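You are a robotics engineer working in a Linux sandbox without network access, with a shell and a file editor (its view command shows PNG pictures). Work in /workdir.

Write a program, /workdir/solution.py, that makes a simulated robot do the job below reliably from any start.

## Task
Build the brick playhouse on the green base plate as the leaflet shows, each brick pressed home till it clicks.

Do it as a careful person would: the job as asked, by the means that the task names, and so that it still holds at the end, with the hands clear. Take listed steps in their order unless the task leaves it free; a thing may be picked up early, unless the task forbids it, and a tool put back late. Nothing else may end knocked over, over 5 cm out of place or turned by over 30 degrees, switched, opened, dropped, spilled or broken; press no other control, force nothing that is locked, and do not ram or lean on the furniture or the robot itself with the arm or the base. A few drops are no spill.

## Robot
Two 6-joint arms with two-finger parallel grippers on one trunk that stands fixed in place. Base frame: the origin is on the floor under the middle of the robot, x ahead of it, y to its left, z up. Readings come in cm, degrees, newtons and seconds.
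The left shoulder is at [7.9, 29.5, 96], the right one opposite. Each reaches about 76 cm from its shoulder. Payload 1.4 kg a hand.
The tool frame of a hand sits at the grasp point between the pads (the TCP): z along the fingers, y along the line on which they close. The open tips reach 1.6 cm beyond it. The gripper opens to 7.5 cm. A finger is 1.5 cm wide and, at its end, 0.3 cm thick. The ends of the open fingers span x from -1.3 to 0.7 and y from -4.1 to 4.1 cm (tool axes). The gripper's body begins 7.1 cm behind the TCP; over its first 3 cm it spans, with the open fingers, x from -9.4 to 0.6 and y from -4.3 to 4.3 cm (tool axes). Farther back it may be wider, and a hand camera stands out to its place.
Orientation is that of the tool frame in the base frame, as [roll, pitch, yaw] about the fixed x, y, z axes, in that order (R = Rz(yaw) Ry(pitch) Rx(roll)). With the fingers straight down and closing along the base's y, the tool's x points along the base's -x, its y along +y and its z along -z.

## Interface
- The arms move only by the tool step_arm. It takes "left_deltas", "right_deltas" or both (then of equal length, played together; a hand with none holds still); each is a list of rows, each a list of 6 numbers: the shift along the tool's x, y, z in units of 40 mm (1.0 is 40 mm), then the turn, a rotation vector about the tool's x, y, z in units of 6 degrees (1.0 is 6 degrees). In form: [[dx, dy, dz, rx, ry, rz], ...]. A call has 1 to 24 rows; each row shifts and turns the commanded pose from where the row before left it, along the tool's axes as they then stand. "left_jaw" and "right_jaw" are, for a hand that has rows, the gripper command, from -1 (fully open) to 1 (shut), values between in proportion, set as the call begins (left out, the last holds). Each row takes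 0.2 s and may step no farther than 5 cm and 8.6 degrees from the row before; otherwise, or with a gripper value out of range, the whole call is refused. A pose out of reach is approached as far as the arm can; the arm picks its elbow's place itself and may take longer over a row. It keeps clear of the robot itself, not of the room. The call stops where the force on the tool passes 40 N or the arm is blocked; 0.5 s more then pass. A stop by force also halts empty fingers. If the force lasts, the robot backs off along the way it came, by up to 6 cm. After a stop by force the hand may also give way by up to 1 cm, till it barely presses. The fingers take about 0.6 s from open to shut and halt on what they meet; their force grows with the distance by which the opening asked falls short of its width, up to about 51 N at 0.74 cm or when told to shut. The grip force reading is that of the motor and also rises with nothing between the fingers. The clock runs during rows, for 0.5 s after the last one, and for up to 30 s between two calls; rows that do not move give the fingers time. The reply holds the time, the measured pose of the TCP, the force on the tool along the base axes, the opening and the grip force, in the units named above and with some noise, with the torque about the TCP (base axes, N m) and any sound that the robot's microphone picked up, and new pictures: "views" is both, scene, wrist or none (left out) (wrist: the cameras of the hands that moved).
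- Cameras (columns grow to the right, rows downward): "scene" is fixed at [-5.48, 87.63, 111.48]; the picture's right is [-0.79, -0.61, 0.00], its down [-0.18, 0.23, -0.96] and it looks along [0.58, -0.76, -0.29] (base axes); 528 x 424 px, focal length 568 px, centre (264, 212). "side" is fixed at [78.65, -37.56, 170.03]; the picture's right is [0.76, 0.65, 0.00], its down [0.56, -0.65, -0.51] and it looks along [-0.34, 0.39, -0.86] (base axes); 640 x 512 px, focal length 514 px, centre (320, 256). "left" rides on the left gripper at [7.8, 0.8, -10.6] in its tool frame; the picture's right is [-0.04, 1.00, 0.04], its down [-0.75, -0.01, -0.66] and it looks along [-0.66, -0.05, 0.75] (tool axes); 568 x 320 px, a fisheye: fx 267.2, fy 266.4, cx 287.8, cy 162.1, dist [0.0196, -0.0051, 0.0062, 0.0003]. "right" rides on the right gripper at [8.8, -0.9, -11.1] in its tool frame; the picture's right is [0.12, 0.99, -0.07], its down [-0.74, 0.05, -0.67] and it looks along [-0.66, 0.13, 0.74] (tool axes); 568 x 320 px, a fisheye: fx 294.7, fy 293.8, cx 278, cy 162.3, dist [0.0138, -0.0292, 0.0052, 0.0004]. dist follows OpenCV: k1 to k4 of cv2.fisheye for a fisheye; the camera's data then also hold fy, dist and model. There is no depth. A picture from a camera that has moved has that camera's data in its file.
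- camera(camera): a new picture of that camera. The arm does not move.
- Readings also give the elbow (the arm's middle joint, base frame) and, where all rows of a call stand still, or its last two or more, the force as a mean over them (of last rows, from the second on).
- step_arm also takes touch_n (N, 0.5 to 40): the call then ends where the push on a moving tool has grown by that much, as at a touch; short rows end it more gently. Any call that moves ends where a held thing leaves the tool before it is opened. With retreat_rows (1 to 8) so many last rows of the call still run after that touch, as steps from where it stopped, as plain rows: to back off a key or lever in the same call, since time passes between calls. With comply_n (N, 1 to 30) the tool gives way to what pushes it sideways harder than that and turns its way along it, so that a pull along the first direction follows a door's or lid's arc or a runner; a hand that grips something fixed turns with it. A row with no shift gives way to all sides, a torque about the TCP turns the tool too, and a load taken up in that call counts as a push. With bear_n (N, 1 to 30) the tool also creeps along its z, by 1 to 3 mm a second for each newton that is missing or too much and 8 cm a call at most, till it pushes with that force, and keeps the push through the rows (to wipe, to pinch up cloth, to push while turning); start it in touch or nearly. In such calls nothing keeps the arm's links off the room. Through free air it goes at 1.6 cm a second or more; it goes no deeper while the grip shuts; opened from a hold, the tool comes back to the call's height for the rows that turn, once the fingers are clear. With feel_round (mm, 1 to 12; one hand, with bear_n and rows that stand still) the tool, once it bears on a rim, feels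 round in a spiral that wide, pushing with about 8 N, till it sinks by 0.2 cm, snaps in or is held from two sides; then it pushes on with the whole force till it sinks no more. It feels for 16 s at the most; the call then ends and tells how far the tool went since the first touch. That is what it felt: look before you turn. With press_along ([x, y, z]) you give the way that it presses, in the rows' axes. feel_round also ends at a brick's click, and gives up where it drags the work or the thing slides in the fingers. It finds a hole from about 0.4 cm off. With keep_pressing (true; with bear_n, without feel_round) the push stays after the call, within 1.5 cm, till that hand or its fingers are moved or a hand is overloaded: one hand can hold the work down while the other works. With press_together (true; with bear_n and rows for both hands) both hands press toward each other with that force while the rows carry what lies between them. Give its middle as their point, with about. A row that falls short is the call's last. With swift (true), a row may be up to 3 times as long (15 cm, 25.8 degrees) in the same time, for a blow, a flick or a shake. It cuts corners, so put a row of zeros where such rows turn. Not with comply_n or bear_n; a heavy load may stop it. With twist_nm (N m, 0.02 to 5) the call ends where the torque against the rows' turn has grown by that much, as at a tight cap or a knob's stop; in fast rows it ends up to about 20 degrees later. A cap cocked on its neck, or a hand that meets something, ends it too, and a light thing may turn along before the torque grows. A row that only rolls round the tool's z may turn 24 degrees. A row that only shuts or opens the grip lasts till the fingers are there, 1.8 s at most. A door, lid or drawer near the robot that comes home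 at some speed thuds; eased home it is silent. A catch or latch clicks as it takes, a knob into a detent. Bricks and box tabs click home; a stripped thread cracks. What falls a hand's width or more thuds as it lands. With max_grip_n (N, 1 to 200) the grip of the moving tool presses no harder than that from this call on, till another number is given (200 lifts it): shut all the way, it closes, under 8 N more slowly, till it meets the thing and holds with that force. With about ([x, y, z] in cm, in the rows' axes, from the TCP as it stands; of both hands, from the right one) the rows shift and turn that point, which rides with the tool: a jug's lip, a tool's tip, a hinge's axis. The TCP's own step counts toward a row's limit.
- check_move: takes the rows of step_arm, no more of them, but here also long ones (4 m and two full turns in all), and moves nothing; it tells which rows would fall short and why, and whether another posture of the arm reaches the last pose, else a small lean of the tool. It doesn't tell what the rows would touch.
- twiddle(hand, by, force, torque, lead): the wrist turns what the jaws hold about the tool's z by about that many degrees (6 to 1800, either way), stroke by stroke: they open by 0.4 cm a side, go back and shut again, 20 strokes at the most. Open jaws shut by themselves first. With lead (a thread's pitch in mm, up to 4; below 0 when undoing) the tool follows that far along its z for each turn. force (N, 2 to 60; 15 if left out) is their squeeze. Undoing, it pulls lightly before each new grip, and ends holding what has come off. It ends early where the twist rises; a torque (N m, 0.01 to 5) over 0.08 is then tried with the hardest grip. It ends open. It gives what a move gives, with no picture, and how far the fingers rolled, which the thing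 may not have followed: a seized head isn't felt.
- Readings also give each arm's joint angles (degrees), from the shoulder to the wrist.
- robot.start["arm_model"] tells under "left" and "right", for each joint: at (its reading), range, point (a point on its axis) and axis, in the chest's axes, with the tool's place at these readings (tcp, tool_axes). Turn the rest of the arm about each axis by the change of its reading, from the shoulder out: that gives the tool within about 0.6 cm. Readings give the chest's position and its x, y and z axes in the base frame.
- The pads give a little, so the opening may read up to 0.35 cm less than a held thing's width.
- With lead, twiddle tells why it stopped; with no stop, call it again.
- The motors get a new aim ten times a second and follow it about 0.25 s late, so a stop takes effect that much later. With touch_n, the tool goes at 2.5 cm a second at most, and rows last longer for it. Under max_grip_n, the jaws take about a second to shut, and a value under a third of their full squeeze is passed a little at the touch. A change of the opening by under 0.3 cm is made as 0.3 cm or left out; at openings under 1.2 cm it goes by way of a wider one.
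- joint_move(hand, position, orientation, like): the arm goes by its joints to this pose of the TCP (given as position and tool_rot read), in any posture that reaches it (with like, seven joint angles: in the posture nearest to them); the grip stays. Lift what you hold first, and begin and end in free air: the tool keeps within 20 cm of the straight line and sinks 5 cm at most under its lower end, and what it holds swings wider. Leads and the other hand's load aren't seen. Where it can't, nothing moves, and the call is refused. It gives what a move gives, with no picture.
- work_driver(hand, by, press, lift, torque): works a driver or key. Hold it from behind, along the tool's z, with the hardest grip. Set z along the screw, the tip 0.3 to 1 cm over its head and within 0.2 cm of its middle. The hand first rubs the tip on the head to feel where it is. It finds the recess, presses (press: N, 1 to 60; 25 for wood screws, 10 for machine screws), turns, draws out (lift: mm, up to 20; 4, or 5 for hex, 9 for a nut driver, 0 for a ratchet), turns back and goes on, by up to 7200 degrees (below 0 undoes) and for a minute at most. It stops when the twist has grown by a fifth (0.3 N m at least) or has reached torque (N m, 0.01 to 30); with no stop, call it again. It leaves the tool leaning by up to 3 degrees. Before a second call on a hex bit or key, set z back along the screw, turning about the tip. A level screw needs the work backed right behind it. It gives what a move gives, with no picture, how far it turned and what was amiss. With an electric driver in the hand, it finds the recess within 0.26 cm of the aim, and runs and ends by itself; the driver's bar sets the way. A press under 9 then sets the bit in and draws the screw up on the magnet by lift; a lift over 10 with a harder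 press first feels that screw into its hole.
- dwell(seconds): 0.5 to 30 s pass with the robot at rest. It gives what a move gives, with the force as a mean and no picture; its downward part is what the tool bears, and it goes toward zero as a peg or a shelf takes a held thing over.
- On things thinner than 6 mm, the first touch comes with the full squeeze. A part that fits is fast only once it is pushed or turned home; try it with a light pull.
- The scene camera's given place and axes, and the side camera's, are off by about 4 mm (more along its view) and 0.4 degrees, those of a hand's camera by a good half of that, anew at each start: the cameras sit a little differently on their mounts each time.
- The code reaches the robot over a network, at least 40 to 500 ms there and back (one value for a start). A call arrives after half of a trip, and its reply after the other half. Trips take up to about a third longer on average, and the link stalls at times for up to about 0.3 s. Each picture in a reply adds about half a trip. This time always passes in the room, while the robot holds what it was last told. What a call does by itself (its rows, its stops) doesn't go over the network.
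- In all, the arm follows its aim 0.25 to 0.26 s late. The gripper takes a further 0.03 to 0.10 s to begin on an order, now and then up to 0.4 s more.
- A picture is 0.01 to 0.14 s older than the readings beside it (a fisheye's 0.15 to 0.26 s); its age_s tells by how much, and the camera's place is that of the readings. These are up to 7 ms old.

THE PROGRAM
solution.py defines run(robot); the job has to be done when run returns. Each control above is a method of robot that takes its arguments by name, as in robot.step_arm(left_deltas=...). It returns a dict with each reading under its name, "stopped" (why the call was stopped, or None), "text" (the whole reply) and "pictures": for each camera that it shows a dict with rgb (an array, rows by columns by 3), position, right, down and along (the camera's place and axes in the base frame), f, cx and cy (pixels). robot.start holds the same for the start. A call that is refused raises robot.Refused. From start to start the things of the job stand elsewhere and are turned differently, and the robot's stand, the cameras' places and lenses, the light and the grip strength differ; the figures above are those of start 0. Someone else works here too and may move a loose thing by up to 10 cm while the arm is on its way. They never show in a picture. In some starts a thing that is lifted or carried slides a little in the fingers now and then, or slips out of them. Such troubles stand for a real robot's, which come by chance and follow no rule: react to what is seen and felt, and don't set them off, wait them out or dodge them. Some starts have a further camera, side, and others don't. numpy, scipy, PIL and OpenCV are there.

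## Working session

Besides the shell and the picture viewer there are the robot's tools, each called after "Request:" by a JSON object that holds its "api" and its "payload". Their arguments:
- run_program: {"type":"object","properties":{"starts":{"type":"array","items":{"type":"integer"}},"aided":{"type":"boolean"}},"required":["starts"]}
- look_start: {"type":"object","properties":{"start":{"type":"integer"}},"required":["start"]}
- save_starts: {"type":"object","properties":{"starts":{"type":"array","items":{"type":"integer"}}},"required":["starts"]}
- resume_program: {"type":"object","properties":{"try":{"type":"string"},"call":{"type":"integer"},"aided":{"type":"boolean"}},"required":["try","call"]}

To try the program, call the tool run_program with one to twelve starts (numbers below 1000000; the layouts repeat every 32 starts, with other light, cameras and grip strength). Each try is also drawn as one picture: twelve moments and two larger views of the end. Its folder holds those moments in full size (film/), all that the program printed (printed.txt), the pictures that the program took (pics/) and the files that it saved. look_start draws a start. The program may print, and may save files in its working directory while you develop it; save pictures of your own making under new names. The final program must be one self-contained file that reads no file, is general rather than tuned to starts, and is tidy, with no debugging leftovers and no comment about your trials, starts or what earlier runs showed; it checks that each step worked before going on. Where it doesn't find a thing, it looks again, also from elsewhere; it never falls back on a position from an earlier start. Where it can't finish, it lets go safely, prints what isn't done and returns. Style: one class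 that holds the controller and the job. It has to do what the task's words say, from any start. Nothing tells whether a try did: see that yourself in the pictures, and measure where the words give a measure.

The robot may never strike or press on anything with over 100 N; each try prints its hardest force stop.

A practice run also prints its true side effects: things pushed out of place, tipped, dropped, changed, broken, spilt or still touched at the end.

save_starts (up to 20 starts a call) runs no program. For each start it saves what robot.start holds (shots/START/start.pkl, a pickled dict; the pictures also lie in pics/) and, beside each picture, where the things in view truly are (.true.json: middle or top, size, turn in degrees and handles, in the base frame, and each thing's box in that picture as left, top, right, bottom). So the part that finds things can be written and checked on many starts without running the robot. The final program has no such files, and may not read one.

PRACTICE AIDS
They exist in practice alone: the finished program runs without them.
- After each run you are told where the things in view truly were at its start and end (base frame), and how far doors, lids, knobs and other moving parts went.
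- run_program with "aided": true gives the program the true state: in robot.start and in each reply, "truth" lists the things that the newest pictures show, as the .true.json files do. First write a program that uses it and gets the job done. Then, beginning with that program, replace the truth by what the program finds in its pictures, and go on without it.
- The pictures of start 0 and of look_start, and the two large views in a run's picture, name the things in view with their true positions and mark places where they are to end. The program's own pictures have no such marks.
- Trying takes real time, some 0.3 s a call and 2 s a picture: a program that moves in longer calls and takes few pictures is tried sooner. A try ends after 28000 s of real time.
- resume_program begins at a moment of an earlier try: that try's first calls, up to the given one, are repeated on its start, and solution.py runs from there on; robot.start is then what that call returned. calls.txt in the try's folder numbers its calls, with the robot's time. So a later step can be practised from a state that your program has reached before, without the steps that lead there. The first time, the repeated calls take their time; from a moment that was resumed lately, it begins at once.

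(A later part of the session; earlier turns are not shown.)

Request:
{"api": "run_program", "payload": {"starts": [145,147,130,136,146,150,154,156,128,129,132,135], "aided": true}}

```text
start 145: the program ran to its end; ended at 1652 s after 858 calls; force stops 0; side effects: none; picture: runs/025_start145/film.png
truly, at the start (base frame, cm): green base plate middle [61.5, -1.2, 76.0], turned -93.0 degrees; yellow two-by-three brick middle [62.7, 36.0, 76.7], turned 96.0 degrees; yellow two-by-three brick middle [51.6, 10.2, 76.7], turned 155.0 degrees; yellow one-by-two brick middle [51.7, 44.8, 75.8], turned -54.0 degrees; grey two-by-two building tile middle [71.8, -32.5, 75.8], turned -23.0 degrees; blue one-by-two brick middle [43.1, 38.7, 76.7], turned 24.0 degrees; blue one-by-two brick middle [67.2, 9.9, 76.7], turned 32.0 degrees; yellow one-by-six brick middle [51.7, -41.4, 76.7], turned 52.0 degrees; red round brick middle [47.3, -22.4, 76.2], turned 131.0 degrees; yellow one-by-six brick middle [55.9, -17.5, 76.7], turned 122.0 degrees; white one-by-two window frame middle [39.2, 23.0, 75.4], turned -73.0 degrees; white one-by-two window frame middle [52.0, 4.3, 77.6], turned 177.0 degrees; white three-by-six building plate middle [57.6, 19.7, 76.0], turned 71.0 degrees; yellow two-by-three brick middle [49.3, -31.2, 76.6], turned -126.0 degrees; orange two-by-three sloped brick middle [65.5, -14.3, 76.7], turned 118.0 degrees; orange two-by-three sloped brick middle [63.2, -46.9, 75.8], turned 119.0 degrees
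truly, at the end (base frame, cm): green base plate middle [51.2, 14.5, 76.0], turned -85.0 degrees; yellow two-by-three brick middle [53.7, 13.2, 77.3], turned 5.0 degrees; yellow two-by-three brick middle [53.2, 19.5, 77.3], turned -175.0 degrees; yellow one-by-two brick middle [55.0, 16.5, 77.3], turned -85.0 degrees; grey two-by-two building tile middle [47.9, 15.8, 76.5], turned -85.0 degrees; blue one-by-two brick middle [46.8, 19.0, 77.3], turned -85.0 degrees; blue one-by-two brick middle [47.4, 12.6, 77.3], turned -85.0 degrees; yellow one-by-six brick middle [55.0, 16.5, 81.2], turned 95.0 degrees; red round brick middle [48.6, 7.9, 77.3], turned 95.0 degrees; yellow one-by-six brick middle [55.0, 16.5, 79.2], turned -85.0 degrees; white one-by-two window frame middle [52.1, 13.0, 80.2], turned 95.0 degrees; white one-by-two window frame middle [51.6, 19.4, 80.2], turned -85.0 degrees; white three-by-six building plate middle [53.4, 16.4, 82.5], turned -85.0 degrees; yellow two-by-three brick middle [53.4, 16.4, 83.7], turned -175.0 degrees; orange two-by-three sloped brick middle [53.6, 14.8, 85.7], turned -85.0 degrees; orange two-by-three sloped brick middle [53.3, 17.9, 85.7], turned 95.0 degrees
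built 18

start 147: the program ran to its end; ended at 784 s after 331 calls; force stops 0; side effects: none; picture: runs/025_start147/film.png
truly, at the start (base frame, cm): green base plate middle [40.8, 8.7, 75.0], turned 157.0 degrees; yellow two-by-three brick middle [55.3, 22.8, 75.6], turned 110.0 degrees; yellow two-by-three brick middle [48.3, 38.3, 75.6], turned -83.0 degrees; yellow one-by-two brick middle [29.0, 49.0, 75.6], turned -31.0 degrees; grey two-by-two building tile middle [53.9, -24.2, 74.7], turned 86.0 degrees; blue one-by-two brick middle [36.2, 44.9, 75.6], turned -109.0 degrees; blue one-by-two brick middle [36.1, 31.1, 75.6], turned -113.0 degrees; yellow one-by-six brick middle [32.7, -23.4, 74.3], turned 120.0 degrees; red round brick middle [30.5, 23.8, 75.6], turned -177.0 degrees; yellow one-by-six brick middle [39.9, -12.5, 75.6], turned 24.0 degrees; white one-by-two window frame middle [30.4, 39.8, 76.6], turned 106.0 degrees; white one-by-two window frame middle [26.6, 32.0, 74.3], turned -108.0 degrees; white three-by-six building plate middle [45.5, 27.5, 75.0], turned -133.0 degrees; yellow two-by-three brick middle [32.0, -13.9, 75.1], turned -53.0 degrees; orange two-by-three sloped brick middle [47.1, 48.3, 75.6], turned -28.0 degrees; orange two-by-three sloped brick middle [55.2, -4.0, 75.6], turned 113.0 degrees
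truly, at the end (base frame, cm): green base plate middle [40.0, 8.0, 75.0], turned 156.0 degrees; yellow two-by-three brick middle [55.3, 22.8, 75.6], turned 110.0 degrees; yellow two-by-three brick middle [43.4, 3.9, 76.2], turned -114.0 degrees; yellow one-by-two brick middle [39.9, 3.7, 76.2], turned -24.0 degrees; grey two-by-two building tile middle [42.8, 10.3, 75.4], turned 66.0 degrees; blue one-by-two brick middle [46.0, 9.7, 76.2], turned 156.0 degrees; blue one-by-two brick middle [40.2, 12.3, 76.2], turned 156.0 degrees; yellow one-by-six brick middle [32.7, -23.4, 74.3], turned 120.0 degrees; red round brick middle [35.5, 13.6, 76.2], turned -114.0 degrees; yellow one-by-six brick middle [39.9, 3.7, 78.2], turned -24.0 degrees; white one-by-two window frame middle [30.4, 39.8, 76.6], turned 106.0 degrees; white one-by-two window frame middle [26.6, 32.0, 74.3], turned -108.0 degrees; white three-by-six building plate middle [50.8, 31.3, 75.0], turned -131.0 degrees; yellow two-by-three brick middle [37.6, 6.5, 76.2], turned 66.0 degrees; orange two-by-three sloped brick middle [47.1, 48.3, 75.6], turned -28.0 degrees; orange two-by-three sloped brick middle [55.2, -4.0, 75.6], turned 113.0 degrees
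built 8

start 130: the program ran to its end; ended at 1597 s after 732 calls; force stops 0; side effects: none; picture: runs/025_start130/film.png
truly, at the start (base frame, cm): green base plate middle [56.9, -6.3, 75.3], turned 84.0 degrees; yellow two-by-three brick middle [47.1, -20.8, 76.0], turned 64.0 degrees; yellow two-by-three brick middle [55.1, 34.3, 76.0], turned -148.0 degrees; yellow one-by-two brick middle [46.9, -5.1, 76.0], turned -125.0 degrees; grey two-by-two building tile middle [54.0, -28.9, 75.1], turned 115.0 degrees; blue one-by-two brick middle [45.9, 40.0, 75.1], turned -162.0 degrees; blue one-by-two brick middle [49.0, 36.0, 76.0], turned -8.0 degrees; yellow one-by-six brick middle [38.8, -30.1, 76.0], turned 122.0 degrees; red round brick middle [42.7, -7.2, 76.0], turned -35.0 degrees; yellow one-by-six brick middle [35.3, -18.0, 76.0], turned -158.0 degrees; white one-by-two window frame middle [39.0, 26.4, 76.9], turned 9.0 degrees; white one-by-two window frame middle [52.3, 13.0, 76.9], turned -147.0 degrees; white three-by-six building plate middle [36.3, 1.3, 75.3], turned -71.0 degrees; yellow two-by-three brick middle [41.8, -48.5, 75.1], turned 66.0 degrees; orange two-by-three sloped brick middle [48.7, 28.7, 76.0], turned 40.0 degrees; orange two-by-three sloped brick middle [31.3, -40.0, 75.7], turned -21.0 degrees
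truly, at the end (base frame, cm): green base plate middle [45.1, 0.1, 75.3], turned 64.0 degrees; yellow two-by-three brick middle [43.6, 2.6, 76.6], turned 154.0 degrees; yellow two-by-three brick middle [40.8, -3.2, 76.6], turned 154.0 degrees; yellow one-by-two brick middle [40.8, 0.4, 76.6], turned -116.0 degrees; grey two-by-two building tile middle [47.2, -2.8, 75.7], turned 64.0 degrees; blue one-by-two brick middle [49.4, -0.2, 76.6], turned -116.0 degrees; blue one-by-two brick middle [46.6, -6.0, 76.6], turned -116.0 degrees; yellow one-by-six brick middle [40.8, 0.4, 78.5], turned -116.0 degrees; red round brick middle [50.8, 4.4, 76.6], turned -26.0 degrees; yellow one-by-six brick middle [40.8, 0.4, 80.4], turned -116.0 degrees; white one-by-two window frame middle [45.1, 1.9, 79.5], turned 64.0 degrees; white one-by-two window frame middle [42.3, -3.9, 79.5], turned 64.0 degrees; white three-by-six building plate middle [42.2, -0.3, 81.7], turned -116.0 degrees; yellow two-by-three brick middle [42.2, -0.3, 83.0], turned 154.0 degrees; orange two-by-three sloped brick middle [40.8, -3.2, 83.0], turned -116.0 degrees; orange two-by-three sloped brick middle [41.5, -1.8, 84.9], turned -116.0 degrees
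built 18

start 136: the program ran to its end; ended at 1772 s after 803 calls; force stops 2, the hardest at 53 N; side effects: none; picture: runs/025_start136/film.png
truly, at the start (base frame, cm): green base plate middle [52.8, 3.3, 76.0], turned -110.0 degrees; yellow two-by-three brick middle [59.3, -27.3, 76.6], turned -109.0 degrees; yellow two-by-three brick middle [59.2, 32.8, 76.6], turned 144.0 degrees; yellow one-by-two brick middle [54.9, 44.6, 76.6], turned -66.0 degrees; grey two-by-two building tile middle [35.0, -15.7, 75.4], turned -110.0 degrees; blue one-by-two brick middle [45.7, 53.8, 75.7], turned 37.0 degrees; blue one-by-two brick middle [37.0, 24.9, 75.7], turned 6.0 degrees; yellow one-by-six brick middle [34.3, -19.9, 76.4], turned 179.0 degrees; red round brick middle [54.6, -41.0, 75.7], turned -128.0 degrees; yellow one-by-six brick middle [46.6, -11.7, 76.6], turned -11.0 degrees; white one-by-two window frame middle [45.5, 36.5, 77.6], turned -78.0 degrees; white one-by-two window frame middle [41.3, 11.3, 77.6], turned -18.0 degrees; white three-by-six building plate middle [50.4, 25.2, 76.0], turned 81.0 degrees; yellow two-by-three brick middle [41.5, -29.7, 76.6], turned -111.0 degrees; orange two-by-three sloped brick middle [58.5, -10.9, 76.6], turned 42.0 degrees; orange two-by-three sloped brick middle [57.7, 40.2, 76.6], turned 125.0 degrees
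truly, at the end (base frame, cm): green base plate middle [43.5, -0.4, 76.0], turned -92.0 degrees; yellow two-by-three brick middle [41.1, -2.0, 83.7], turned -2.0 degrees; yellow two-by-three brick middle [41.2, 1.2, 77.3], turned -2.0 degrees; yellow one-by-two brick middle [39.5, -1.9, 77.3], turned 88.0 degrees; grey two-by-two building tile middle [46.7, -2.1, 76.4], turned -92.0 degrees; blue one-by-two brick middle [47.6, 1.0, 77.3], turned -92.0 degrees; blue one-by-two brick middle [47.4, -5.4, 77.3], turned 88.0 degrees; yellow one-by-six brick middle [39.5, -1.9, 81.1], turned -92.0 degrees; red round brick middle [47.0, 5.9, 77.3], turned 178.0 degrees; yellow one-by-six brick middle [39.5, -1.9, 79.2], turned 88.0 degrees; white one-by-two window frame middle [42.6, -5.2, 80.1], turned -92.0 degrees; white one-by-two window frame middle [42.8, 1.2, 80.1], turned -92.0 degrees; white three-by-six building plate middle [41.1, -2.0, 82.4], turned 88.0 degrees; yellow two-by-three brick middle [41.0, -5.1, 77.3], turned -2.0 degrees; orange two-by-three sloped brick middle [41.1, -0.4, 85.6], turned 88.0 degrees; orange two-by-three sloped brick middle [41.0, -3.5, 85.6], turned -92.0 degrees
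built 17

start 146: the program ran to its end; ended at 1156 s after 587 calls; force stops 0; side effects: none; picture: runs/025_start146/film.png
truly, at the start (base frame, cm): green base plate middle [58.4, 15.5, 74.6], turned -86.0 degrees; yellow two-by-three brick middle [35.1, 45.3, 74.8], turned 75.0 degrees; yellow two-by-three brick middle [38.2, 3.7, 75.2], turned 103.0 degrees; yellow one-by-two brick middle [46.8, 66.7, 74.3], turned -177.0 degrees; grey two-by-two building tile middle [53.7, -26.1, 73.5], turned 179.0 degrees; blue one-by-two brick middle [51.0, 57.4, 75.2], turned 30.0 degrees; blue one-by-two brick middle [34.3, 36.2, 74.3], turned 130.0 degrees; yellow one-by-six brick middle [36.3, -25.1, 75.0], turned -86.0 degrees; red round brick middle [45.4, 33.3, 75.2], turned 180.0 degrees; yellow one-by-six brick middle [43.1, 0.8, 75.2], turned 68.0 degrees; white one-by-two window frame middle [35.6, 54.6, 75.3], turned -33.0 degrees; white one-by-two window frame middle [44.1, 13.2, 76.2], turned 13.0 degrees; white three-by-six building plate middle [39.0, 26.5, 74.6], turned -47.0 degrees; yellow two-by-three brick middle [49.8, 41.9, 75.2], turned 170.0 degrees; orange two-by-three sloped brick middle [55.2, 45.3, 75.2], turned -147.0 degrees; orange two-by-three sloped brick middle [53.7, -9.7, 75.2], turned 170.0 degrees
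truly, at the end (base frame, cm): green base plate middle [43.1, 10.6, 74.6], turned -90.0 degrees; yellow two-by-three brick middle [40.7, 12.2, 75.9], turned 180.0 degrees; yellow two-by-three brick middle [40.7, 5.8, 75.9], turned 0.0 degrees; yellow one-by-two brick middle [39.1, 9.0, 75.9], turned 90.0 degrees; grey two-by-two building tile middle [46.3, 9.0, 75.0], turned 0.0 degrees; blue one-by-two brick middle [47.1, 12.2, 75.9], turned -90.0 degrees; blue one-by-two brick middle [47.1, 5.8, 75.9], turned 90.0 degrees; yellow one-by-six brick middle [39.1, 9.0, 79.7], turned 90.0 degrees; red round brick middle [46.3, 17.0, 75.9], turned 0.0 degrees; yellow one-by-six brick middle [39.1, 9.0, 77.8], turned -90.0 degrees; white one-by-two window frame middle [42.3, 12.2, 78.8], turned -90.0 degrees; white one-by-two window frame middle [42.3, 5.8, 78.8], turned -90.0 degrees; white three-by-six building plate middle [40.7, 9.0, 81.0], turned -90.0 degrees; yellow two-by-three brick middle [40.7, 9.0, 82.3], turned -180.0 degrees; orange two-by-three sloped brick middle [40.7, 12.2, 82.3], turned 90.0 degrees; orange two-by-three sloped brick middle [40.6, 7.4, 84.2], turned -90.0 degrees
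built 18

start 150: the program ran to its end; ended at 1434 s after 676 calls; force stops 1, the hardest at 40 N; side effects: none; picture: runs/025_start150/film.png
truly, at the start (base frame, cm): green base plate middle [57.6, -6.3, 74.7], turned -157.0 degrees; yellow two-by-three brick middle [38.5, -39.3, 75.3], turned 96.0 degrees; yellow two-by-three brick middle [51.9, 28.5, 75.3], turned 111.0 degrees; yellow one-by-two brick middle [62.8, 41.2, 75.3], turned -17.0 degrees; grey two-by-two building tile middle [54.0, -26.3, 74.5], turned 16.0 degrees; blue one-by-two brick middle [46.3, 41.8, 75.3], turned -104.0 degrees; blue one-by-two brick middle [63.3, 19.7, 75.3], turned 68.0 degrees; yellow one-by-six brick middle [44.9, -35.1, 75.3], turned -65.0 degrees; red round brick middle [40.7, -22.4, 75.3], turned -68.0 degrees; yellow one-by-six brick middle [46.5, -16.5, 75.3], turned -94.0 degrees; white one-by-two window frame middle [42.5, 38.6, 75.4], turned -78.0 degrees; white one-by-two window frame middle [41.7, 7.2, 76.3], turned 129.0 degrees; white three-by-six building plate middle [52.5, 18.2, 74.7], turned -77.0 degrees; yellow two-by-three brick middle [35.6, -29.7, 74.9], turned -104.0 degrees; orange two-by-three sloped brick middle [63.7, 37.7, 75.3], turned -80.0 degrees; orange two-by-three sloped brick middle [51.0, -20.1, 75.3], turned 153.0 degrees
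truly, at the end (base frame, cm): green base plate middle [47.5, 1.8, 74.7], turned -98.0 degrees; yellow two-by-three brick middle [44.5, -2.6, 76.0], turned 172.0 degrees; yellow two-by-three brick middle [45.4, 3.7, 76.0], turned -8.0 degrees; yellow one-by-two brick middle [43.3, 0.8, 76.0], turned -98.0 degrees; grey two-by-two building tile middle [50.5, -0.2, 75.1], turned 82.0 degrees; blue one-by-two brick middle [50.8, -3.5, 76.0], turned 82.0 degrees; blue one-by-two brick middle [51.7, 2.8, 76.0], turned -98.0 degrees; yellow one-by-six brick middle [43.3, 0.8, 79.8], turned 82.0 degrees; red round brick middle [51.6, 7.7, 76.0], turned 172.0 degrees; yellow one-by-six brick middle [43.3, 0.8, 77.9], turned -98.0 degrees; white one-by-two window frame middle [46.1, -2.8, 78.9], turned -98.0 degrees; white one-by-two window frame middle [46.9, 3.5, 78.9], turned -98.0 degrees; white three-by-six building plate middle [44.9, 0.5, 81.1], turned -98.0 degrees; yellow two-by-three brick middle [44.9, 0.5, 82.4], turned 172.0 degrees; orange two-by-three sloped brick middle [45.1, 2.1, 84.3], turned 82.0 degrees; orange two-by-three sloped brick middle [44.5, -2.6, 82.4], turned -98.0 degrees
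built 18

start 154: the program ran to its end; ended at 1400 s after 648 calls; force stops 0; side effects: none; picture: runs/025_start154/film.png
truly, at the start (base frame, cm): green base plate middle [40.7, -0.2, 75.2], turned -98.0 degrees; yellow two-by-three brick middle [41.5, -16.5, 75.8], turned -51.0 degrees; yellow two-by-three brick middle [26.6, 33.6, 75.8], turned -92.0 degrees; yellow one-by-two brick middle [36.2, 49.4, 74.9], turned -43.0 degrees; grey two-by-two building tile middle [46.3, -21.0, 75.0], turned 54.0 degrees; blue one-by-two brick middle [38.8, 38.7, 75.8], turned -125.0 degrees; blue one-by-two brick middle [28.6, 20.3, 75.8], turned 110.0 degrees; yellow one-by-six brick middle [22.6, -23.1, 75.8], turned -38.0 degrees; red round brick middle [45.6, -26.9, 75.8], turned 147.0 degrees; yellow one-by-six brick middle [20.5, -13.2, 74.9], turned -102.0 degrees; white one-by-two window frame middle [30.7, 28.6, 76.8], turned 107.0 degrees; white one-by-two window frame middle [21.3, 14.1, 75.9], turned -58.0 degrees; white three-by-six building plate middle [34.7, 21.2, 75.2], turned -102.0 degrees; yellow two-by-three brick middle [28.0, -34.6, 75.8], turned -93.0 degrees; orange two-by-three sloped brick middle [44.6, 32.7, 75.8], turned -132.0 degrees; orange two-by-three sloped brick middle [18.4, -31.0, 75.4], turned 139.0 degrees
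truly, at the end (base frame, cm): green base plate middle [40.4, -0.1, 75.2], turned -99.0 degrees; yellow two-by-three brick middle [37.3, -4.5, 76.4], turned -9.0 degrees; yellow two-by-three brick middle [37.7, -1.4, 82.9], turned 171.0 degrees; yellow one-by-two brick middle [36.2, -1.1, 76.4], turned -98.0 degrees; grey two-by-two building tile middle [43.3, -2.2, 75.6], turned -9.0 degrees; blue one-by-two brick middle [43.6, -5.5, 76.5], turned 81.0 degrees; blue one-by-two brick middle [44.5, 0.8, 76.5], turned 81.0 degrees; yellow one-by-six brick middle [36.2, -1.1, 78.4], turned 81.0 degrees; red round brick middle [44.5, 5.7, 76.5], turned 171.0 degrees; yellow one-by-six brick middle [36.2, -1.1, 80.3], turned 81.0 degrees; white one-by-two window frame middle [39.8, 1.6, 79.3], turned 81.0 degrees; white one-by-two window frame middle [38.9, -4.8, 79.3], turned -99.0 degrees; white three-by-six building plate middle [37.7, -1.4, 81.6], turned -99.0 degrees; yellow two-by-three brick middle [38.2, 1.8, 76.5], turned -9.0 degrees; orange two-by-three sloped brick middle [38.2, 1.8, 82.9], turned 81.0 degrees; orange two-by-three sloped brick middle [38.0, 0.2, 84.8], turned 81.0 degrees
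built 18

start 156: the program ran to its end; ended at 1482 s after 630 calls; force stops 2, the hardest at 44 N; side effects: none; picture: runs/025_start156/film.png
truly, at the start (base frame, cm): green base plate middle [49.9, 3.6, 75.6], turned -46.0 degrees; yellow two-by-three brick middle [58.5, 34.3, 76.3], turned 70.0 degrees; yellow two-by-three brick middle [64.5, 11.5, 76.3], turned -100.0 degrees; yellow one-by-two brick middle [51.7, 48.0, 75.4], turned -161.0 degrees; grey two-by-two building tile middle [59.6, -28.8, 75.4], turned 121.0 degrees; blue one-by-two brick middle [57.0, 47.5, 75.4], turned -61.0 degrees; blue one-by-two brick middle [66.9, 5.0, 76.3], turned -64.0 degrees; yellow one-by-six brick middle [46.5, -44.9, 75.9], turned -113.0 degrees; red round brick middle [58.5, -35.1, 76.3], turned 154.0 degrees; yellow one-by-six brick middle [40.8, -15.9, 76.3], turned 80.0 degrees; white one-by-two window frame middle [38.3, 28.8, 76.3], turned -11.0 degrees; white one-by-two window frame middle [66.0, -5.1, 77.2], turned 110.0 degrees; white three-by-six building plate middle [52.9, 20.5, 75.6], turned 78.0 degrees; yellow two-by-three brick middle [38.1, -24.4, 76.3], turned -124.0 degrees; orange two-by-three sloped brick middle [57.9, -15.3, 76.3], turned -137.0 degrees; orange two-by-three sloped brick middle [50.8, -24.8, 76.3], turned 127.0 degrees
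truly, at the end (base frame, cm): green base plate middle [45.4, 4.4, 75.6], turned -90.0 degrees; yellow two-by-three brick middle [43.0, -0.5, 76.9], turned 0.0 degrees; yellow two-by-three brick middle [43.0, 2.7, 83.3], turned -180.0 degrees; yellow one-by-two brick middle [41.4, 2.7, 76.9], turned -90.0 degrees; grey two-by-two building tile middle [48.6, 2.8, 76.1], turned 90.0 degrees; blue one-by-two brick middle [49.4, -0.4, 76.9], turned -90.0 degrees; blue one-by-two brick middle [49.4, 6.0, 76.9], turned -90.0 degrees; yellow one-by-six brick middle [41.4, 2.7, 78.8], turned 90.0 degrees; red round brick middle [48.6, 10.8, 76.9], turned -90.0 degrees; yellow one-by-six brick middle [41.4, 2.7, 80.8], turned 90.0 degrees; white one-by-two window frame middle [44.6, -0.4, 79.8], turned -90.0 degrees; white one-by-two window frame middle [44.6, 6.0, 79.8], turned 90.0 degrees; white three-by-six building plate middle [43.0, 2.7, 82.0], turned 90.0 degrees; yellow two-by-three brick middle [43.0, 5.9, 76.9], turned 0.0 degrees; orange two-by-three sloped brick middle [43.0, 4.3, 85.2], turned 90.0 degrees; orange two-by-three sloped brick middle [43.1, -0.5, 83.3], turned -90.0 degrees
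built 18

start 128: the program ran to its end; ended at 1792 s after 776 calls; force stops 1, the hardest at 40 N; side effects: playhouse is still touched; picture: runs/025_start128/film.png
truly, at the start (base frame, cm): green base plate middle [50.9, 14.0, 75.4], turned 3.0 degrees; yellow two-by-three brick middle [57.6, 41.1, 76.1], turned 176.0 degrees; yellow two-by-three brick middle [47.8, 47.5, 76.1], turned -63.0 degrees; yellow one-by-two brick middle [61.5, 24.8, 76.1], turned 116.0 degrees; grey two-by-two building tile middle [58.7, -17.5, 75.2], turned 94.0 degrees; blue one-by-two brick middle [50.7, 53.2, 76.1], turned -179.0 degrees; blue one-by-two brick middle [40.3, 53.0, 76.1], turned -67.0 degrees; yellow one-by-six brick middle [40.9, -20.6, 76.1], turned 94.0 degrees; red round brick middle [56.9, -32.8, 75.2], turned 162.0 degrees; yellow one-by-six brick middle [40.5, -4.9, 76.1], turned 65.0 degrees; white one-by-two window frame middle [40.5, 43.2, 77.0], turned -112.0 degrees; white one-by-two window frame middle [35.8, 17.5, 76.1], turned 80.0 degrees; white three-by-six building plate middle [39.8, 28.9, 75.4], turned -103.0 degrees; yellow two-by-three brick middle [47.7, -16.0, 76.1], turned 30.0 degrees; orange two-by-three sloped brick middle [52.7, -4.1, 76.1], turned 142.0 degrees; orange two-by-three sloped brick middle [33.0, -17.9, 75.2], turned -165.0 degrees
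truly, at the end (base frame, cm): green base plate middle [44.0, 11.0, 75.4], turned 86.0 degrees; yellow two-by-three brick middle [41.7, 12.8, 76.7], turned -4.0 degrees; yellow two-by-three brick middle [41.2, 6.4, 76.7], turned 176.0 degrees; yellow one-by-two brick middle [39.9, 9.7, 76.7], turned -94.0 degrees; grey two-by-two building tile middle [47.1, 9.1, 75.8], turned 86.0 degrees; blue one-by-two brick middle [48.1, 12.3, 76.7], turned 86.0 degrees; blue one-by-two brick middle [47.6, 5.9, 76.7], turned -95.0 degrees; yellow one-by-six brick middle [39.9, 9.7, 80.5], turned -94.0 degrees; red round brick middle [47.7, 17.1, 76.7], turned -94.0 degrees; yellow one-by-six brick middle [39.9, 9.7, 78.6], turned -94.0 degrees; white one-by-two window frame middle [42.8, 6.3, 79.6], turned -94.0 degrees; white one-by-two window frame middle [43.3, 12.6, 79.6], turned -94.0 degrees; white three-by-six building plate middle [41.5, 9.6, 81.8], turned 86.0 degrees; yellow two-by-three brick middle [41.5, 9.6, 83.1], turned -4.0 degrees; orange two-by-three sloped brick middle [41.4, 8.0, 85.0], turned -94.0 degrees; orange two-by-three sloped brick middle [41.7, 12.8, 83.1], turned 86.0 degrees
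built 15

start 129: the program ran to its end; ended at 1126 s after 573 calls; force stops 0; side effects: none; picture: runs/025_start129/film.png
truly, at the start (base frame, cm): green base plate middle [47.8, -7.2, 76.0], turned -26.0 degrees; yellow two-by-three brick middle [55.4, 39.3, 76.3], turned 101.0 degrees; yellow two-by-three brick middle [45.0, -38.6, 76.6], turned 162.0 degrees; yellow one-by-two brick middle [39.4, 45.5, 75.7], turned 158.0 degrees; grey two-by-two building tile middle [33.2, -37.7, 75.8], turned 147.0 degrees; blue one-by-two brick middle [39.2, 34.9, 76.6], turned -75.0 degrees; blue one-by-two brick middle [36.6, 15.6, 76.6], turned -139.0 degrees; yellow one-by-six brick middle [41.5, -33.1, 76.6], turned -127.0 degrees; red round brick middle [33.3, -27.6, 76.6], turned 155.0 degrees; yellow one-by-six brick middle [52.2, -20.6, 76.6], turned 36.0 degrees; white one-by-two window frame middle [48.5, 23.1, 77.6], turned 71.0 degrees; white one-by-two window frame middle [35.8, 12.0, 77.6], turned -85.0 degrees; white three-by-six building plate middle [47.6, 9.6, 76.0], turned 97.0 degrees; yellow two-by-three brick middle [52.1, -36.8, 76.6], turned 119.0 degrees; orange two-by-three sloped brick middle [33.1, -15.7, 76.6], turned 108.0 degrees; orange two-by-three sloped brick middle [53.5, 21.4, 76.6], turned -167.0 degrees
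truly, at the end (base frame, cm): green base plate middle [41.3, 3.0, 76.0], turned -115.0 degrees; yellow two-by-three brick middle [37.0, -0.3, 77.3], turned -25.0 degrees; yellow two-by-three brick middle [39.8, 5.5, 77.3], turned -25.0 degrees; yellow one-by-two brick middle [37.0, 3.3, 77.3], turned 65.0 degrees; grey two-by-two building tile middle [43.5, 0.2, 76.4], turned -115.0 degrees; blue one-by-two brick middle [42.8, -3.0, 77.3], turned 65.0 degrees; blue one-by-two brick middle [45.5, 2.8, 77.3], turned -115.0 degrees; yellow one-by-six brick middle [37.0, 3.3, 79.2], turned -115.0 degrees; red round brick middle [46.9, 7.5, 77.3], turned -115.0 degrees; yellow one-by-six brick middle [37.0, 3.3, 81.1], turned 65.0 degrees; white one-by-two window frame middle [38.5, -1.0, 80.1], turned 65.0 degrees; white one-by-two window frame middle [41.2, 4.8, 80.1], turned -115.0 degrees; white three-by-six building plate middle [38.4, 2.6, 82.4], turned 65.0 degrees; yellow two-by-three brick middle [38.4, 2.6, 83.7], turned 155.0 degrees; orange two-by-three sloped brick middle [39.8, 5.5, 83.7], turned 65.0 degrees; orange two-by-three sloped brick middle [39.1, 4.0, 85.6], turned 65.0 degrees
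built 18

start 132: the program ran to its end; ended at 1301 s after 595 calls; force stops 0; side effects: none; picture: runs/025_start132/film.png
truly, at the start (base frame, cm): green base plate middle [54.9, 12.8, 75.7], turned 95.0 degrees; yellow two-by-three brick middle [40.5, -23.9, 76.3], turned 53.0 degrees; yellow two-by-three brick middle [41.9, 48.5, 76.3], turned -62.0 degrees; yellow one-by-two brick middle [45.0, 53.2, 76.3], turned -147.0 degrees; grey two-by-two building tile middle [58.8, -14.8, 75.4], turned -103.0 degrees; blue one-by-two brick middle [47.8, 61.6, 75.4], turned 56.0 degrees; blue one-by-two brick middle [32.5, 33.5, 75.8], turned 5.0 degrees; yellow one-by-six brick middle [46.1, -12.5, 76.3], turned -178.0 degrees; red round brick middle [56.8, -32.9, 75.4], turned -107.0 degrees; yellow one-by-six brick middle [34.9, -2.8, 76.3], turned -128.0 degrees; white one-by-two window frame middle [35.0, 41.9, 77.3], turned 61.0 degrees; white one-by-two window frame middle [32.3, 14.1, 76.7], turned 5.0 degrees; white three-by-six building plate middle [43.6, 33.5, 75.7], turned 79.0 degrees; yellow two-by-three brick middle [54.3, -23.4, 76.3], turned -62.0 degrees; orange two-by-three sloped brick middle [40.6, -3.6, 76.3], turned -85.0 degrees; orange two-by-three sloped brick middle [52.3, 51.7, 76.3], turned 44.0 degrees
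truly, at the end (base frame, cm): green base plate middle [45.2, 9.7, 75.7], turned 75.0 degrees; yellow two-by-three brick middle [43.3, 11.9, 76.9], turned 165.0 degrees; yellow two-by-three brick middle [41.6, 5.7, 76.9], turned 165.0 degrees; yellow one-by-two brick middle [40.9, 9.2, 76.9], turned -105.0 degrees; grey two-by-two building tile middle [47.8, 7.4, 76.1], turned -15.0 degrees; blue one-by-two brick middle [49.4, 10.3, 76.9], turned -105.0 degrees; blue one-by-two brick middle [47.8, 4.1, 76.9], turned 75.0 degrees; yellow one-by-six brick middle [40.9, 9.2, 80.8], turned -105.0 degrees; red round brick middle [49.9, 15.1, 76.9], turned -15.0 degrees; yellow one-by-six brick middle [40.9, 9.2, 78.9], turned 75.0 degrees; white one-by-two window frame middle [43.2, 5.3, 79.8], turned -105.0 degrees; white one-by-two window frame middle [44.8, 11.5, 79.8], turned 75.0 degrees; white three-by-six building plate middle [42.4, 8.8, 82.1], turned -105.0 degrees; yellow two-by-three brick middle [42.4, 8.8, 83.3], turned -15.0 degrees; orange two-by-three sloped brick middle [42.8, 10.4, 85.3], turned 75.0 degrees; orange two-by-three sloped brick middle [42.0, 7.3, 85.3], turned -105.0 degrees
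built 18

start 135: the program ran to its end; ended at 1350 s after 678 calls; force stops 0; side effects: none; picture: runs/025_start135/film.png
truly, at the start (base frame, cm): green base plate middle [56.6, -9.4, 76.3], turned -136.0 degrees; yellow two-by-three brick middle [36.6, 16.3, 76.9], turned -166.0 degrees; yellow two-by-three brick middle [45.6, 19.1, 76.9], turned -71.0 degrees; yellow one-by-two brick middle [48.5, 25.7, 76.9], turned -13.0 degrees; grey two-by-two building tile middle [66.5, -31.4, 76.1], turned 169.0 degrees; blue one-by-two brick middle [44.9, 29.5, 76.9], turned 37.0 degrees; blue one-by-two brick middle [45.5, -1.3, 76.9], turned -60.0 degrees; yellow one-by-six brick middle [45.7, -47.2, 76.9], turned -132.0 degrees; red round brick middle [61.2, -40.4, 76.9], turned 87.0 degrees; yellow one-by-six brick middle [59.5, -26.0, 76.9], turned 119.0 degrees; white one-by-two window frame middle [54.9, 26.3, 77.9], turned 114.0 degrees; white one-by-two window frame middle [41.8, -14.6, 77.9], turned -146.0 degrees; white three-by-six building plate middle [45.7, 7.1, 76.3], turned -176.0 degrees; yellow two-by-three brick middle [40.9, -29.8, 76.9], turned 163.0 degrees; orange two-by-three sloped brick middle [56.2, -48.7, 76.9], turned 17.0 degrees; orange two-by-three sloped brick middle [42.5, -40.5, 76.9], turned -59.0 degrees
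truly, at the end (base frame, cm): green base plate middle [46.1, 0.1, 76.3], turned -82.0 degrees; yellow two-by-three brick middle [44.4, -5.0, 77.6], turned -172.0 degrees; yellow one-by-two brick middle [42.4, -2.0, 77.6], turned 98.0 degrees; grey two-by-two building tile middle [49.5, -1.0, 76.7], turned -172.0 degrees; blue one-by-two brick middle [49.9, 2.3, 77.6], turned -82.0 degrees; blue one-by-two brick middle [50.7, -4.1, 77.6], turned 98.0 degrees; yellow one-by-six brick middle [42.4, -2.0, 79.5], turned -82.0 degrees; red round brick middle [48.4, 6.9, 77.6], turned 98.0 degrees; yellow one-by-six brick middle [42.4, -2.0, 81.4], turned 98.0 degrees; white one-by-two window frame middle [45.1, 1.6, 80.4], turned 98.0 degrees; white one-by-two window frame middle [46.0, -4.8, 80.4], turned -82.0 degrees; white three-by-six building plate middle [44.0, -1.8, 82.7], turned 98.0 degrees; yellow two-by-three brick middle [43.5, 1.4, 77.6], turned -172.0 degrees; orange two-by-three sloped brick middle [43.5, 1.4, 84.0], turned 98.0 degrees; orange two-by-three sloped brick middle [44.4, -5.0, 84.0], turned -82.0 degrees; orange two-by-three sloped brick middle [43.7, -0.2, 85.9], turned 98.0 degrees
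built 18
```

```bash
cd /workdir; python - <<'EOF'
s=open('sm').read()
s=s.replace("        out.append(f'{m[3]}","        if len(sys.argv)>2 or tr or s.count('.')>9 or s.count('p')>2 or re.search('h[3-9]|T|#',s): out.append(f'{m[3]}").replace("[:170]","[:260]").replace("l.split(': ',1)[-1].replace('; trying again','')","l.split(': ',1)[-1].replace('; trying again','').replace('the ','')[:75]")
open('sm','w').write(s)
EOF
./sm '025*'; sort -k2 -n /tmp/mem.txt | tail -1; tail -qn1 runs/025*/tb.txt
```

```text
## 025_start128 {}
4@175:p...........................E?...cE <blue 1x2 brick does not go onto its studs>  8@319:p?p?p...cE <yellow 1x6 brick is not where it was>  12@417:p..c#E  15@503:pDp...................................E?...E!c?p?p...??pDp?p?pDp?? <orange slope does not go onto its studs|orange slope has not clicked|orange slope is not where it was|base plate is not where it was; letting go, as studs may hold brick|base plate is not where it was|EXC KeyboardInterrupt()>
[776|252] END built 15 t 1791.7 cpu 111 MB 455
## 025_start129 {}
5@213:p...........cE  15@470:p...Ec?h1 <base plate is not where it was>  17@538:p?p...cE <dark grey 2x2 brick is not where it was>
[573|164] END built 18 t 1125.5 cpu 71 MB 430
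## 025_start130 {}
0@47:pDpDpDS  4@208:p...#.#.#.#.#.#.#.#.#.#.#.#.#.#.#.#.#.#.#.#.E?Dp.....cE <blue 1x2 brick does not go onto its studs>  9@385:p.....................E?Dp............cE <white window does not go onto its studs>  10@460:p....cE? <base plate is not where it was>  15@601:pDp.................Ecch1  16@652:pDp?...cE <base plate is not where it was>
[732|233] END built 18 t 1596.5 cpu 104 MB 461
## 025_start132 {}
0@67:pD?DS <something lies where orange slope was to be put>
[595|166] END built 18 t 1301.4 cpu 73 MB 491
## 025_start135 {'white window': 1}
0@39:pDpDp?pDpDS <dark grey 2x2 brick is not where it was>  3@193:pDp...E?pDpDp..Eh1 <grey tile has not clicked>  9@436:p.............c.E!ch1
[678|176] END built 18 t 1349.8 cpu 90 MB 427
## 025_start136 {'grey tile': 1, 'dark grey 2x2 brick': -1}
0@63:p?pDpDS <grey tile is not where it was>  3@185:p#?p..Ech1 <fingers did not close on grey tile as they should>  10@427:p.....................E?Dp..cE <white window does not go onto its studs>  11@483:p..Ec#h1  15@592:pDp................c#.E  17@673:p...cE!c?? <dark grey 2x2 brick has not clicked|dark grey 2x2 brick (step 9).>
[803|245] END built 17 t 1772.2 cpu 117 MB 439
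## 025_start145 {}
0@41:pDpDpDpDp?pDpDpDS? <blue 1x2 brick is not where it was|base plate has not come along>  10@507:pDpDp..cE  16@745:pDp............E  17@807:p...cE!ch5
[858|205] END built 18 t 1652.1 cpu 103 MB 431
## 025_start146 {'yellow 1x2 brick': 1, 'grey tile': 1}
0@41:pDpDpDS  12@411:p...........cE  15@487:p...E?ch1 <base plate is not where it was>
[587|159] END built 18 t 1156.0 cpu 77 MB 466
## 025_start147 {}
8@244:p?p?p?p?p?p?p?? <yellow 1x6 brick is not where it was|pictures of yellow 1x6 brick do not agree|there is no way to grip yellow 1x6 brick|EXC KeyboardInterrupt()>
[331|108] END built 8 t 783.9 cpu 64 MB 528
## 025_start150 {}
12@440:p...............cE  15@524:pDp...............................cE  16@589:pDpDp........Ec#h1
[676|210] END built 18 t 1433.7 cpu 82 MB 375
## 025_start154 {}
8@241:p?p?p#D?Dp..cE <pictures of yellow 1x6 brick do not agree|there is no clear way for left arm>  16@547:p##?p##?p##?p##?##?pDp...Ech1 <right arm was stopped: out of reach>
[648|180] END built 18 t 1399.8 cpu 116 MB 513
## 025_start156 {}
5@180:p#Dp......c.E!c#h1  10@327:p?pDp.......??p...cE <white window is not where it was|base plate is not where it was; letting go, as studs may hold brick|white window has not clicked>
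[630|185] END built 18 t 1481.4 cpu 86 MB 419
23:57:54 2918 1066
KeyboardInterrupt
LookupError: no dark grey 2x2 brick is to be found
KeyboardInterrupt
```

```bash
cd /workdir; ./hops 025_start{128,130,136,150}:15 025_start145:16 025_start130:{4,9} 025_start136:10 025_start128:4 025_start156:{5,10} 025_start135:3 | cut -c1-620; for r in 136 145; do sed -n '/=== 17/,$p' runs/025_start$r/log.txt | grep "heard\|off\|engaged" | cut -c1-80; done; grep -h "!!" runs/025*/log.txt | sed 's/[0-9.]\+/N/g' | cut -c1-200 | sort | uniq -c
```

```text
025_start128:15 2] === 15 orange slope pic< 213 : -59,0/197 -14,9/44 -4,13/46 7,-2/47 P9,-3/45 13,8/46 11,9/46 0,1/45 P0,2/45 -4,8/46 P-1,7/43 -3,2/45 P-1,1/44 -1,9/44 P0,8/44 4,1/45 P4,1/43 -7,1/45 P-6,1/43 4,-12/45 -4,6/43 P-3,5/42 4,4/45 P6,3/43 3,8/44 P3,7/42 7,-6/45 P7,-5/43 -5,1/45 P-4,2/42 1,-1/44 P1,-1/44 -2,5/43 P-1,5/42 -8,13/43 -10,19/177 -9,-1/34 P17,1/2 pop click 3,54/260 P-5,55/245r-1.9 P-17,53/241r-1.6
025_start130:15 5] === 15 orange slope pic< 207 : -40,32/227 -2,-5/35 P-2,-6/34 2,-5/35 P1,-6/35 3,-11/36 2,-7/35 P2,-6/35 4,-5/35 P4,-5/34 5,-4/35 P4,-5/35 8,-6/34 8,-4/35 P8,-5/35 -1,-1/25 P24,-2/-5 click, pop click
025_start136:15 4] === 15 orange slope pic< 197 : -27,-40/115 -31,0/43 -13,3/48 -11,-12/47 -6,1/48 P-1,2/43r-1.8 1,-3/40r-2.0 P1,-3/38r-1.5 -5,3/39r-2.0 P-4,3/42r-1.2 10,2/41r-1.3 3,5/42 P5,4/39r-1.7 -26,24/43r-1.9 -3,3/40 P-5,4/41r-1.1 click 20,4/-2r-1.1
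025_start150:15 9] === 15 orange slope pic< 185 : -70,-25/263 -5,25/44 4,13/43 15,-5/43 -4,13/44 -1,-6/40 P3,-7/41 -10,2/40 P-7,0/40 0,-5/41 P1,-5/40 2,3/39 P5,3/38 16,11/39 -5,33/42 6,-2/39 P8,-3/40 9,2/39 P13,2/38 9,-13/38 -2,-5/36 P0,-5/37 6,-1/37 P7,-2/38 2,4/38 P4,4/37 -2,3/37 P-2,2/38 0,-6/36 P1,-6/37 -2,0/30 click
025_start145:16 6] === 16 orange slope pic< 193 : 11,27/360 0,0/20 P4,1/14 4,1/15 P5,0/10 6,1/10 P9,0/4 10,1/1 P12,1/-1 12,1/-5 P12,0/-9 12,1/-10
025_start130:4 ] === 4 blue 1x2 brick pic< 87 : 12,112/254 85,47/218 -195,-103/215r2.0 182,138/136r-1.2 145,111/149 -13,12/229r-1.2 -76,-3/191r-1.5 -82,-28/204r-1.4 -87,-32/172r-1.4 -96,-26/188r-1.3 -96,-18/168r-1.2 -88,-19/178 -64,-78/280r2.0 -45,-53/315r1.7 83,38/236 100,62/202 113,101/146r-1.7 113,102/146r-1.7 113,101/146r-1.7 120,82/184r1.4 123,79/210r1.6 81,53/216 -31,18/217r1.1 8,-4/262 7,-13/28 -42,-15/52 8,7/33 3,-1/20 click
025_start130:9 10] === 9 white window pic< 148 : -49,14/189 59,5/35 -50,40/88 -34,5/90 -23,12/89 85,0/33 48,3/42 41,-1/44 -50,19/92 -37,11/93 -28,0/93 21,-15/60 -28,23/93 65,-3/38 44,-4/45 -41,9/91 -38,17/90 -28,-10/90 87,-4/33 -31,24/91 50,-5/42 -25,-37/211 -9,11/37 5,8/36 P5,9/35 7,8/35 P6,8/35 3,11/36 8,3/36 P7,3/35 -1,8/34 P-2,8/34 3,-1/18 click
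025_start136:10 4] === 10 white window pic< 142 : -71,-22/239 40,10/23 39,9/23 39,9/23 -53,36/61 -32,4/59 -38,25/59 47,9/24 -30,12/59 37,7/28 -24,18/62 41,7/30 -28,22/67 37,5/33 -15,0/69 39,4/35 -93,18/78r-1.1 40,5/40 38,4/36 -27,26/75 -13,3/72 -24,-11/248 2,-1/22 click
025_start128:4 ] === 4 blue 1x2 brick pic< 81 : -81,5/273 13,2/52 -8,17/34 14,-22/52 -24,11/36 -21,5/35 -26,-4/35 0,-1/53 P-1,0/53 5,0/52 P4,1/53 6,9/53 21,1/52 20,-8/51 -2,7/52 P-3,8/53 -30,11/32 3,-10/50 -4,5/51 P-4,5/51 0,13/50 0,8/52 P1,8/53 8,17/53 -1,-6/53 P-1,-5/53 0,-13/54 28,-14/345 6,-13/32 3,-1/17 click
025_start156:5 ] === 5 blue 1x2 brick pic< 68 : -6,24/313 -17,17/37 22,3/-3 23,4/-3 22,4/-3 22,3/-4 click 21,3/-7 pop click
025_start156:10 3] === 10 white window pic< 123 : -34,-60/156r1.2 13,-5/32 4,4/32 P5,5/31 -4,17/31 10,17/31 0,6/30 -24,-8/221 5,18/33 1,-1/21 click
025_start135:3 93|50] === 3 grey tile pic< 72 : 19,-16/146 11,5/32 1,-2/30 -19,49/141 1,-1/22
[691|209]      heard click
[691|209]   engaged True ['click'] slant 11
[692|209]      heard pop, pop
[695|210]   off [ 0.22  0.01 -0.21] right slant 15
[698|210]      heard click
[700|211]   off [ 0.2  -0.01 -0.22] right slant 15
[706|212]   off [ 0.15 -0.01 -0.17] right slant 15
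[711|213]   off [ 0.24 -0.05 -0.27] right slant 15
[716|214]   off [ 0.18  0.01 -0.19] right slant 15
[721|215]   off [ 0.21 -0.01 -0.24] right slant 15
[824|199]      heard click
[824|199]   engaged True ['click'] slant 10
[825|199]      heard pop, click, pop, pop
[828|200]   off [ 0.06  0.04 -0.1 ] left slant 15
[831|200]      heard click
[833|201]   off [ 0.05  0.03 -0.09] left slant 15
[839|202]   off [ 0.05  0.04 -0.12] left slant 15
[844|203]   off [ 0.06  0.03 -0.05] left slant 15
[850|204]   off [ 0.06  0.06 -0.14] left slant 15
[857|205]   off [ 0.01  0.   -0.12] left slant 15
     20    !! stopped None ["left hand out of reach, approached as far as the arm can: row N (row N: the arm can't take that pose from this posture; short by N cm and N degrees)"]
      1    !! stopped None ["left hand out of reach, approached as far as the arm can: row N (row N: the arm would meet the robot's body; short by N cm and N degrees)"]
      5    !! stopped None ["right hand out of reach, approached as far as the arm can: row N (row N: the arm would meet the robot's body; short by N cm and N degrees)"]
      1    !! stopped None ['left hand out of reach, approached as far as the arm can: row N (row N: joint N at its end (N is at the shoulder); short by N cm and N degrees)']
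      4    !! stopped stopped in row N (left hand): the force on the tool passed its limit at N N (the readings are from after the stop); the commanded pose is now the measured one 
      2    !! stopped stopped in row N (right hand): the force on the tool passed its limit at N N (the readings are from after the stop); the commanded pose is now the measured one 
```

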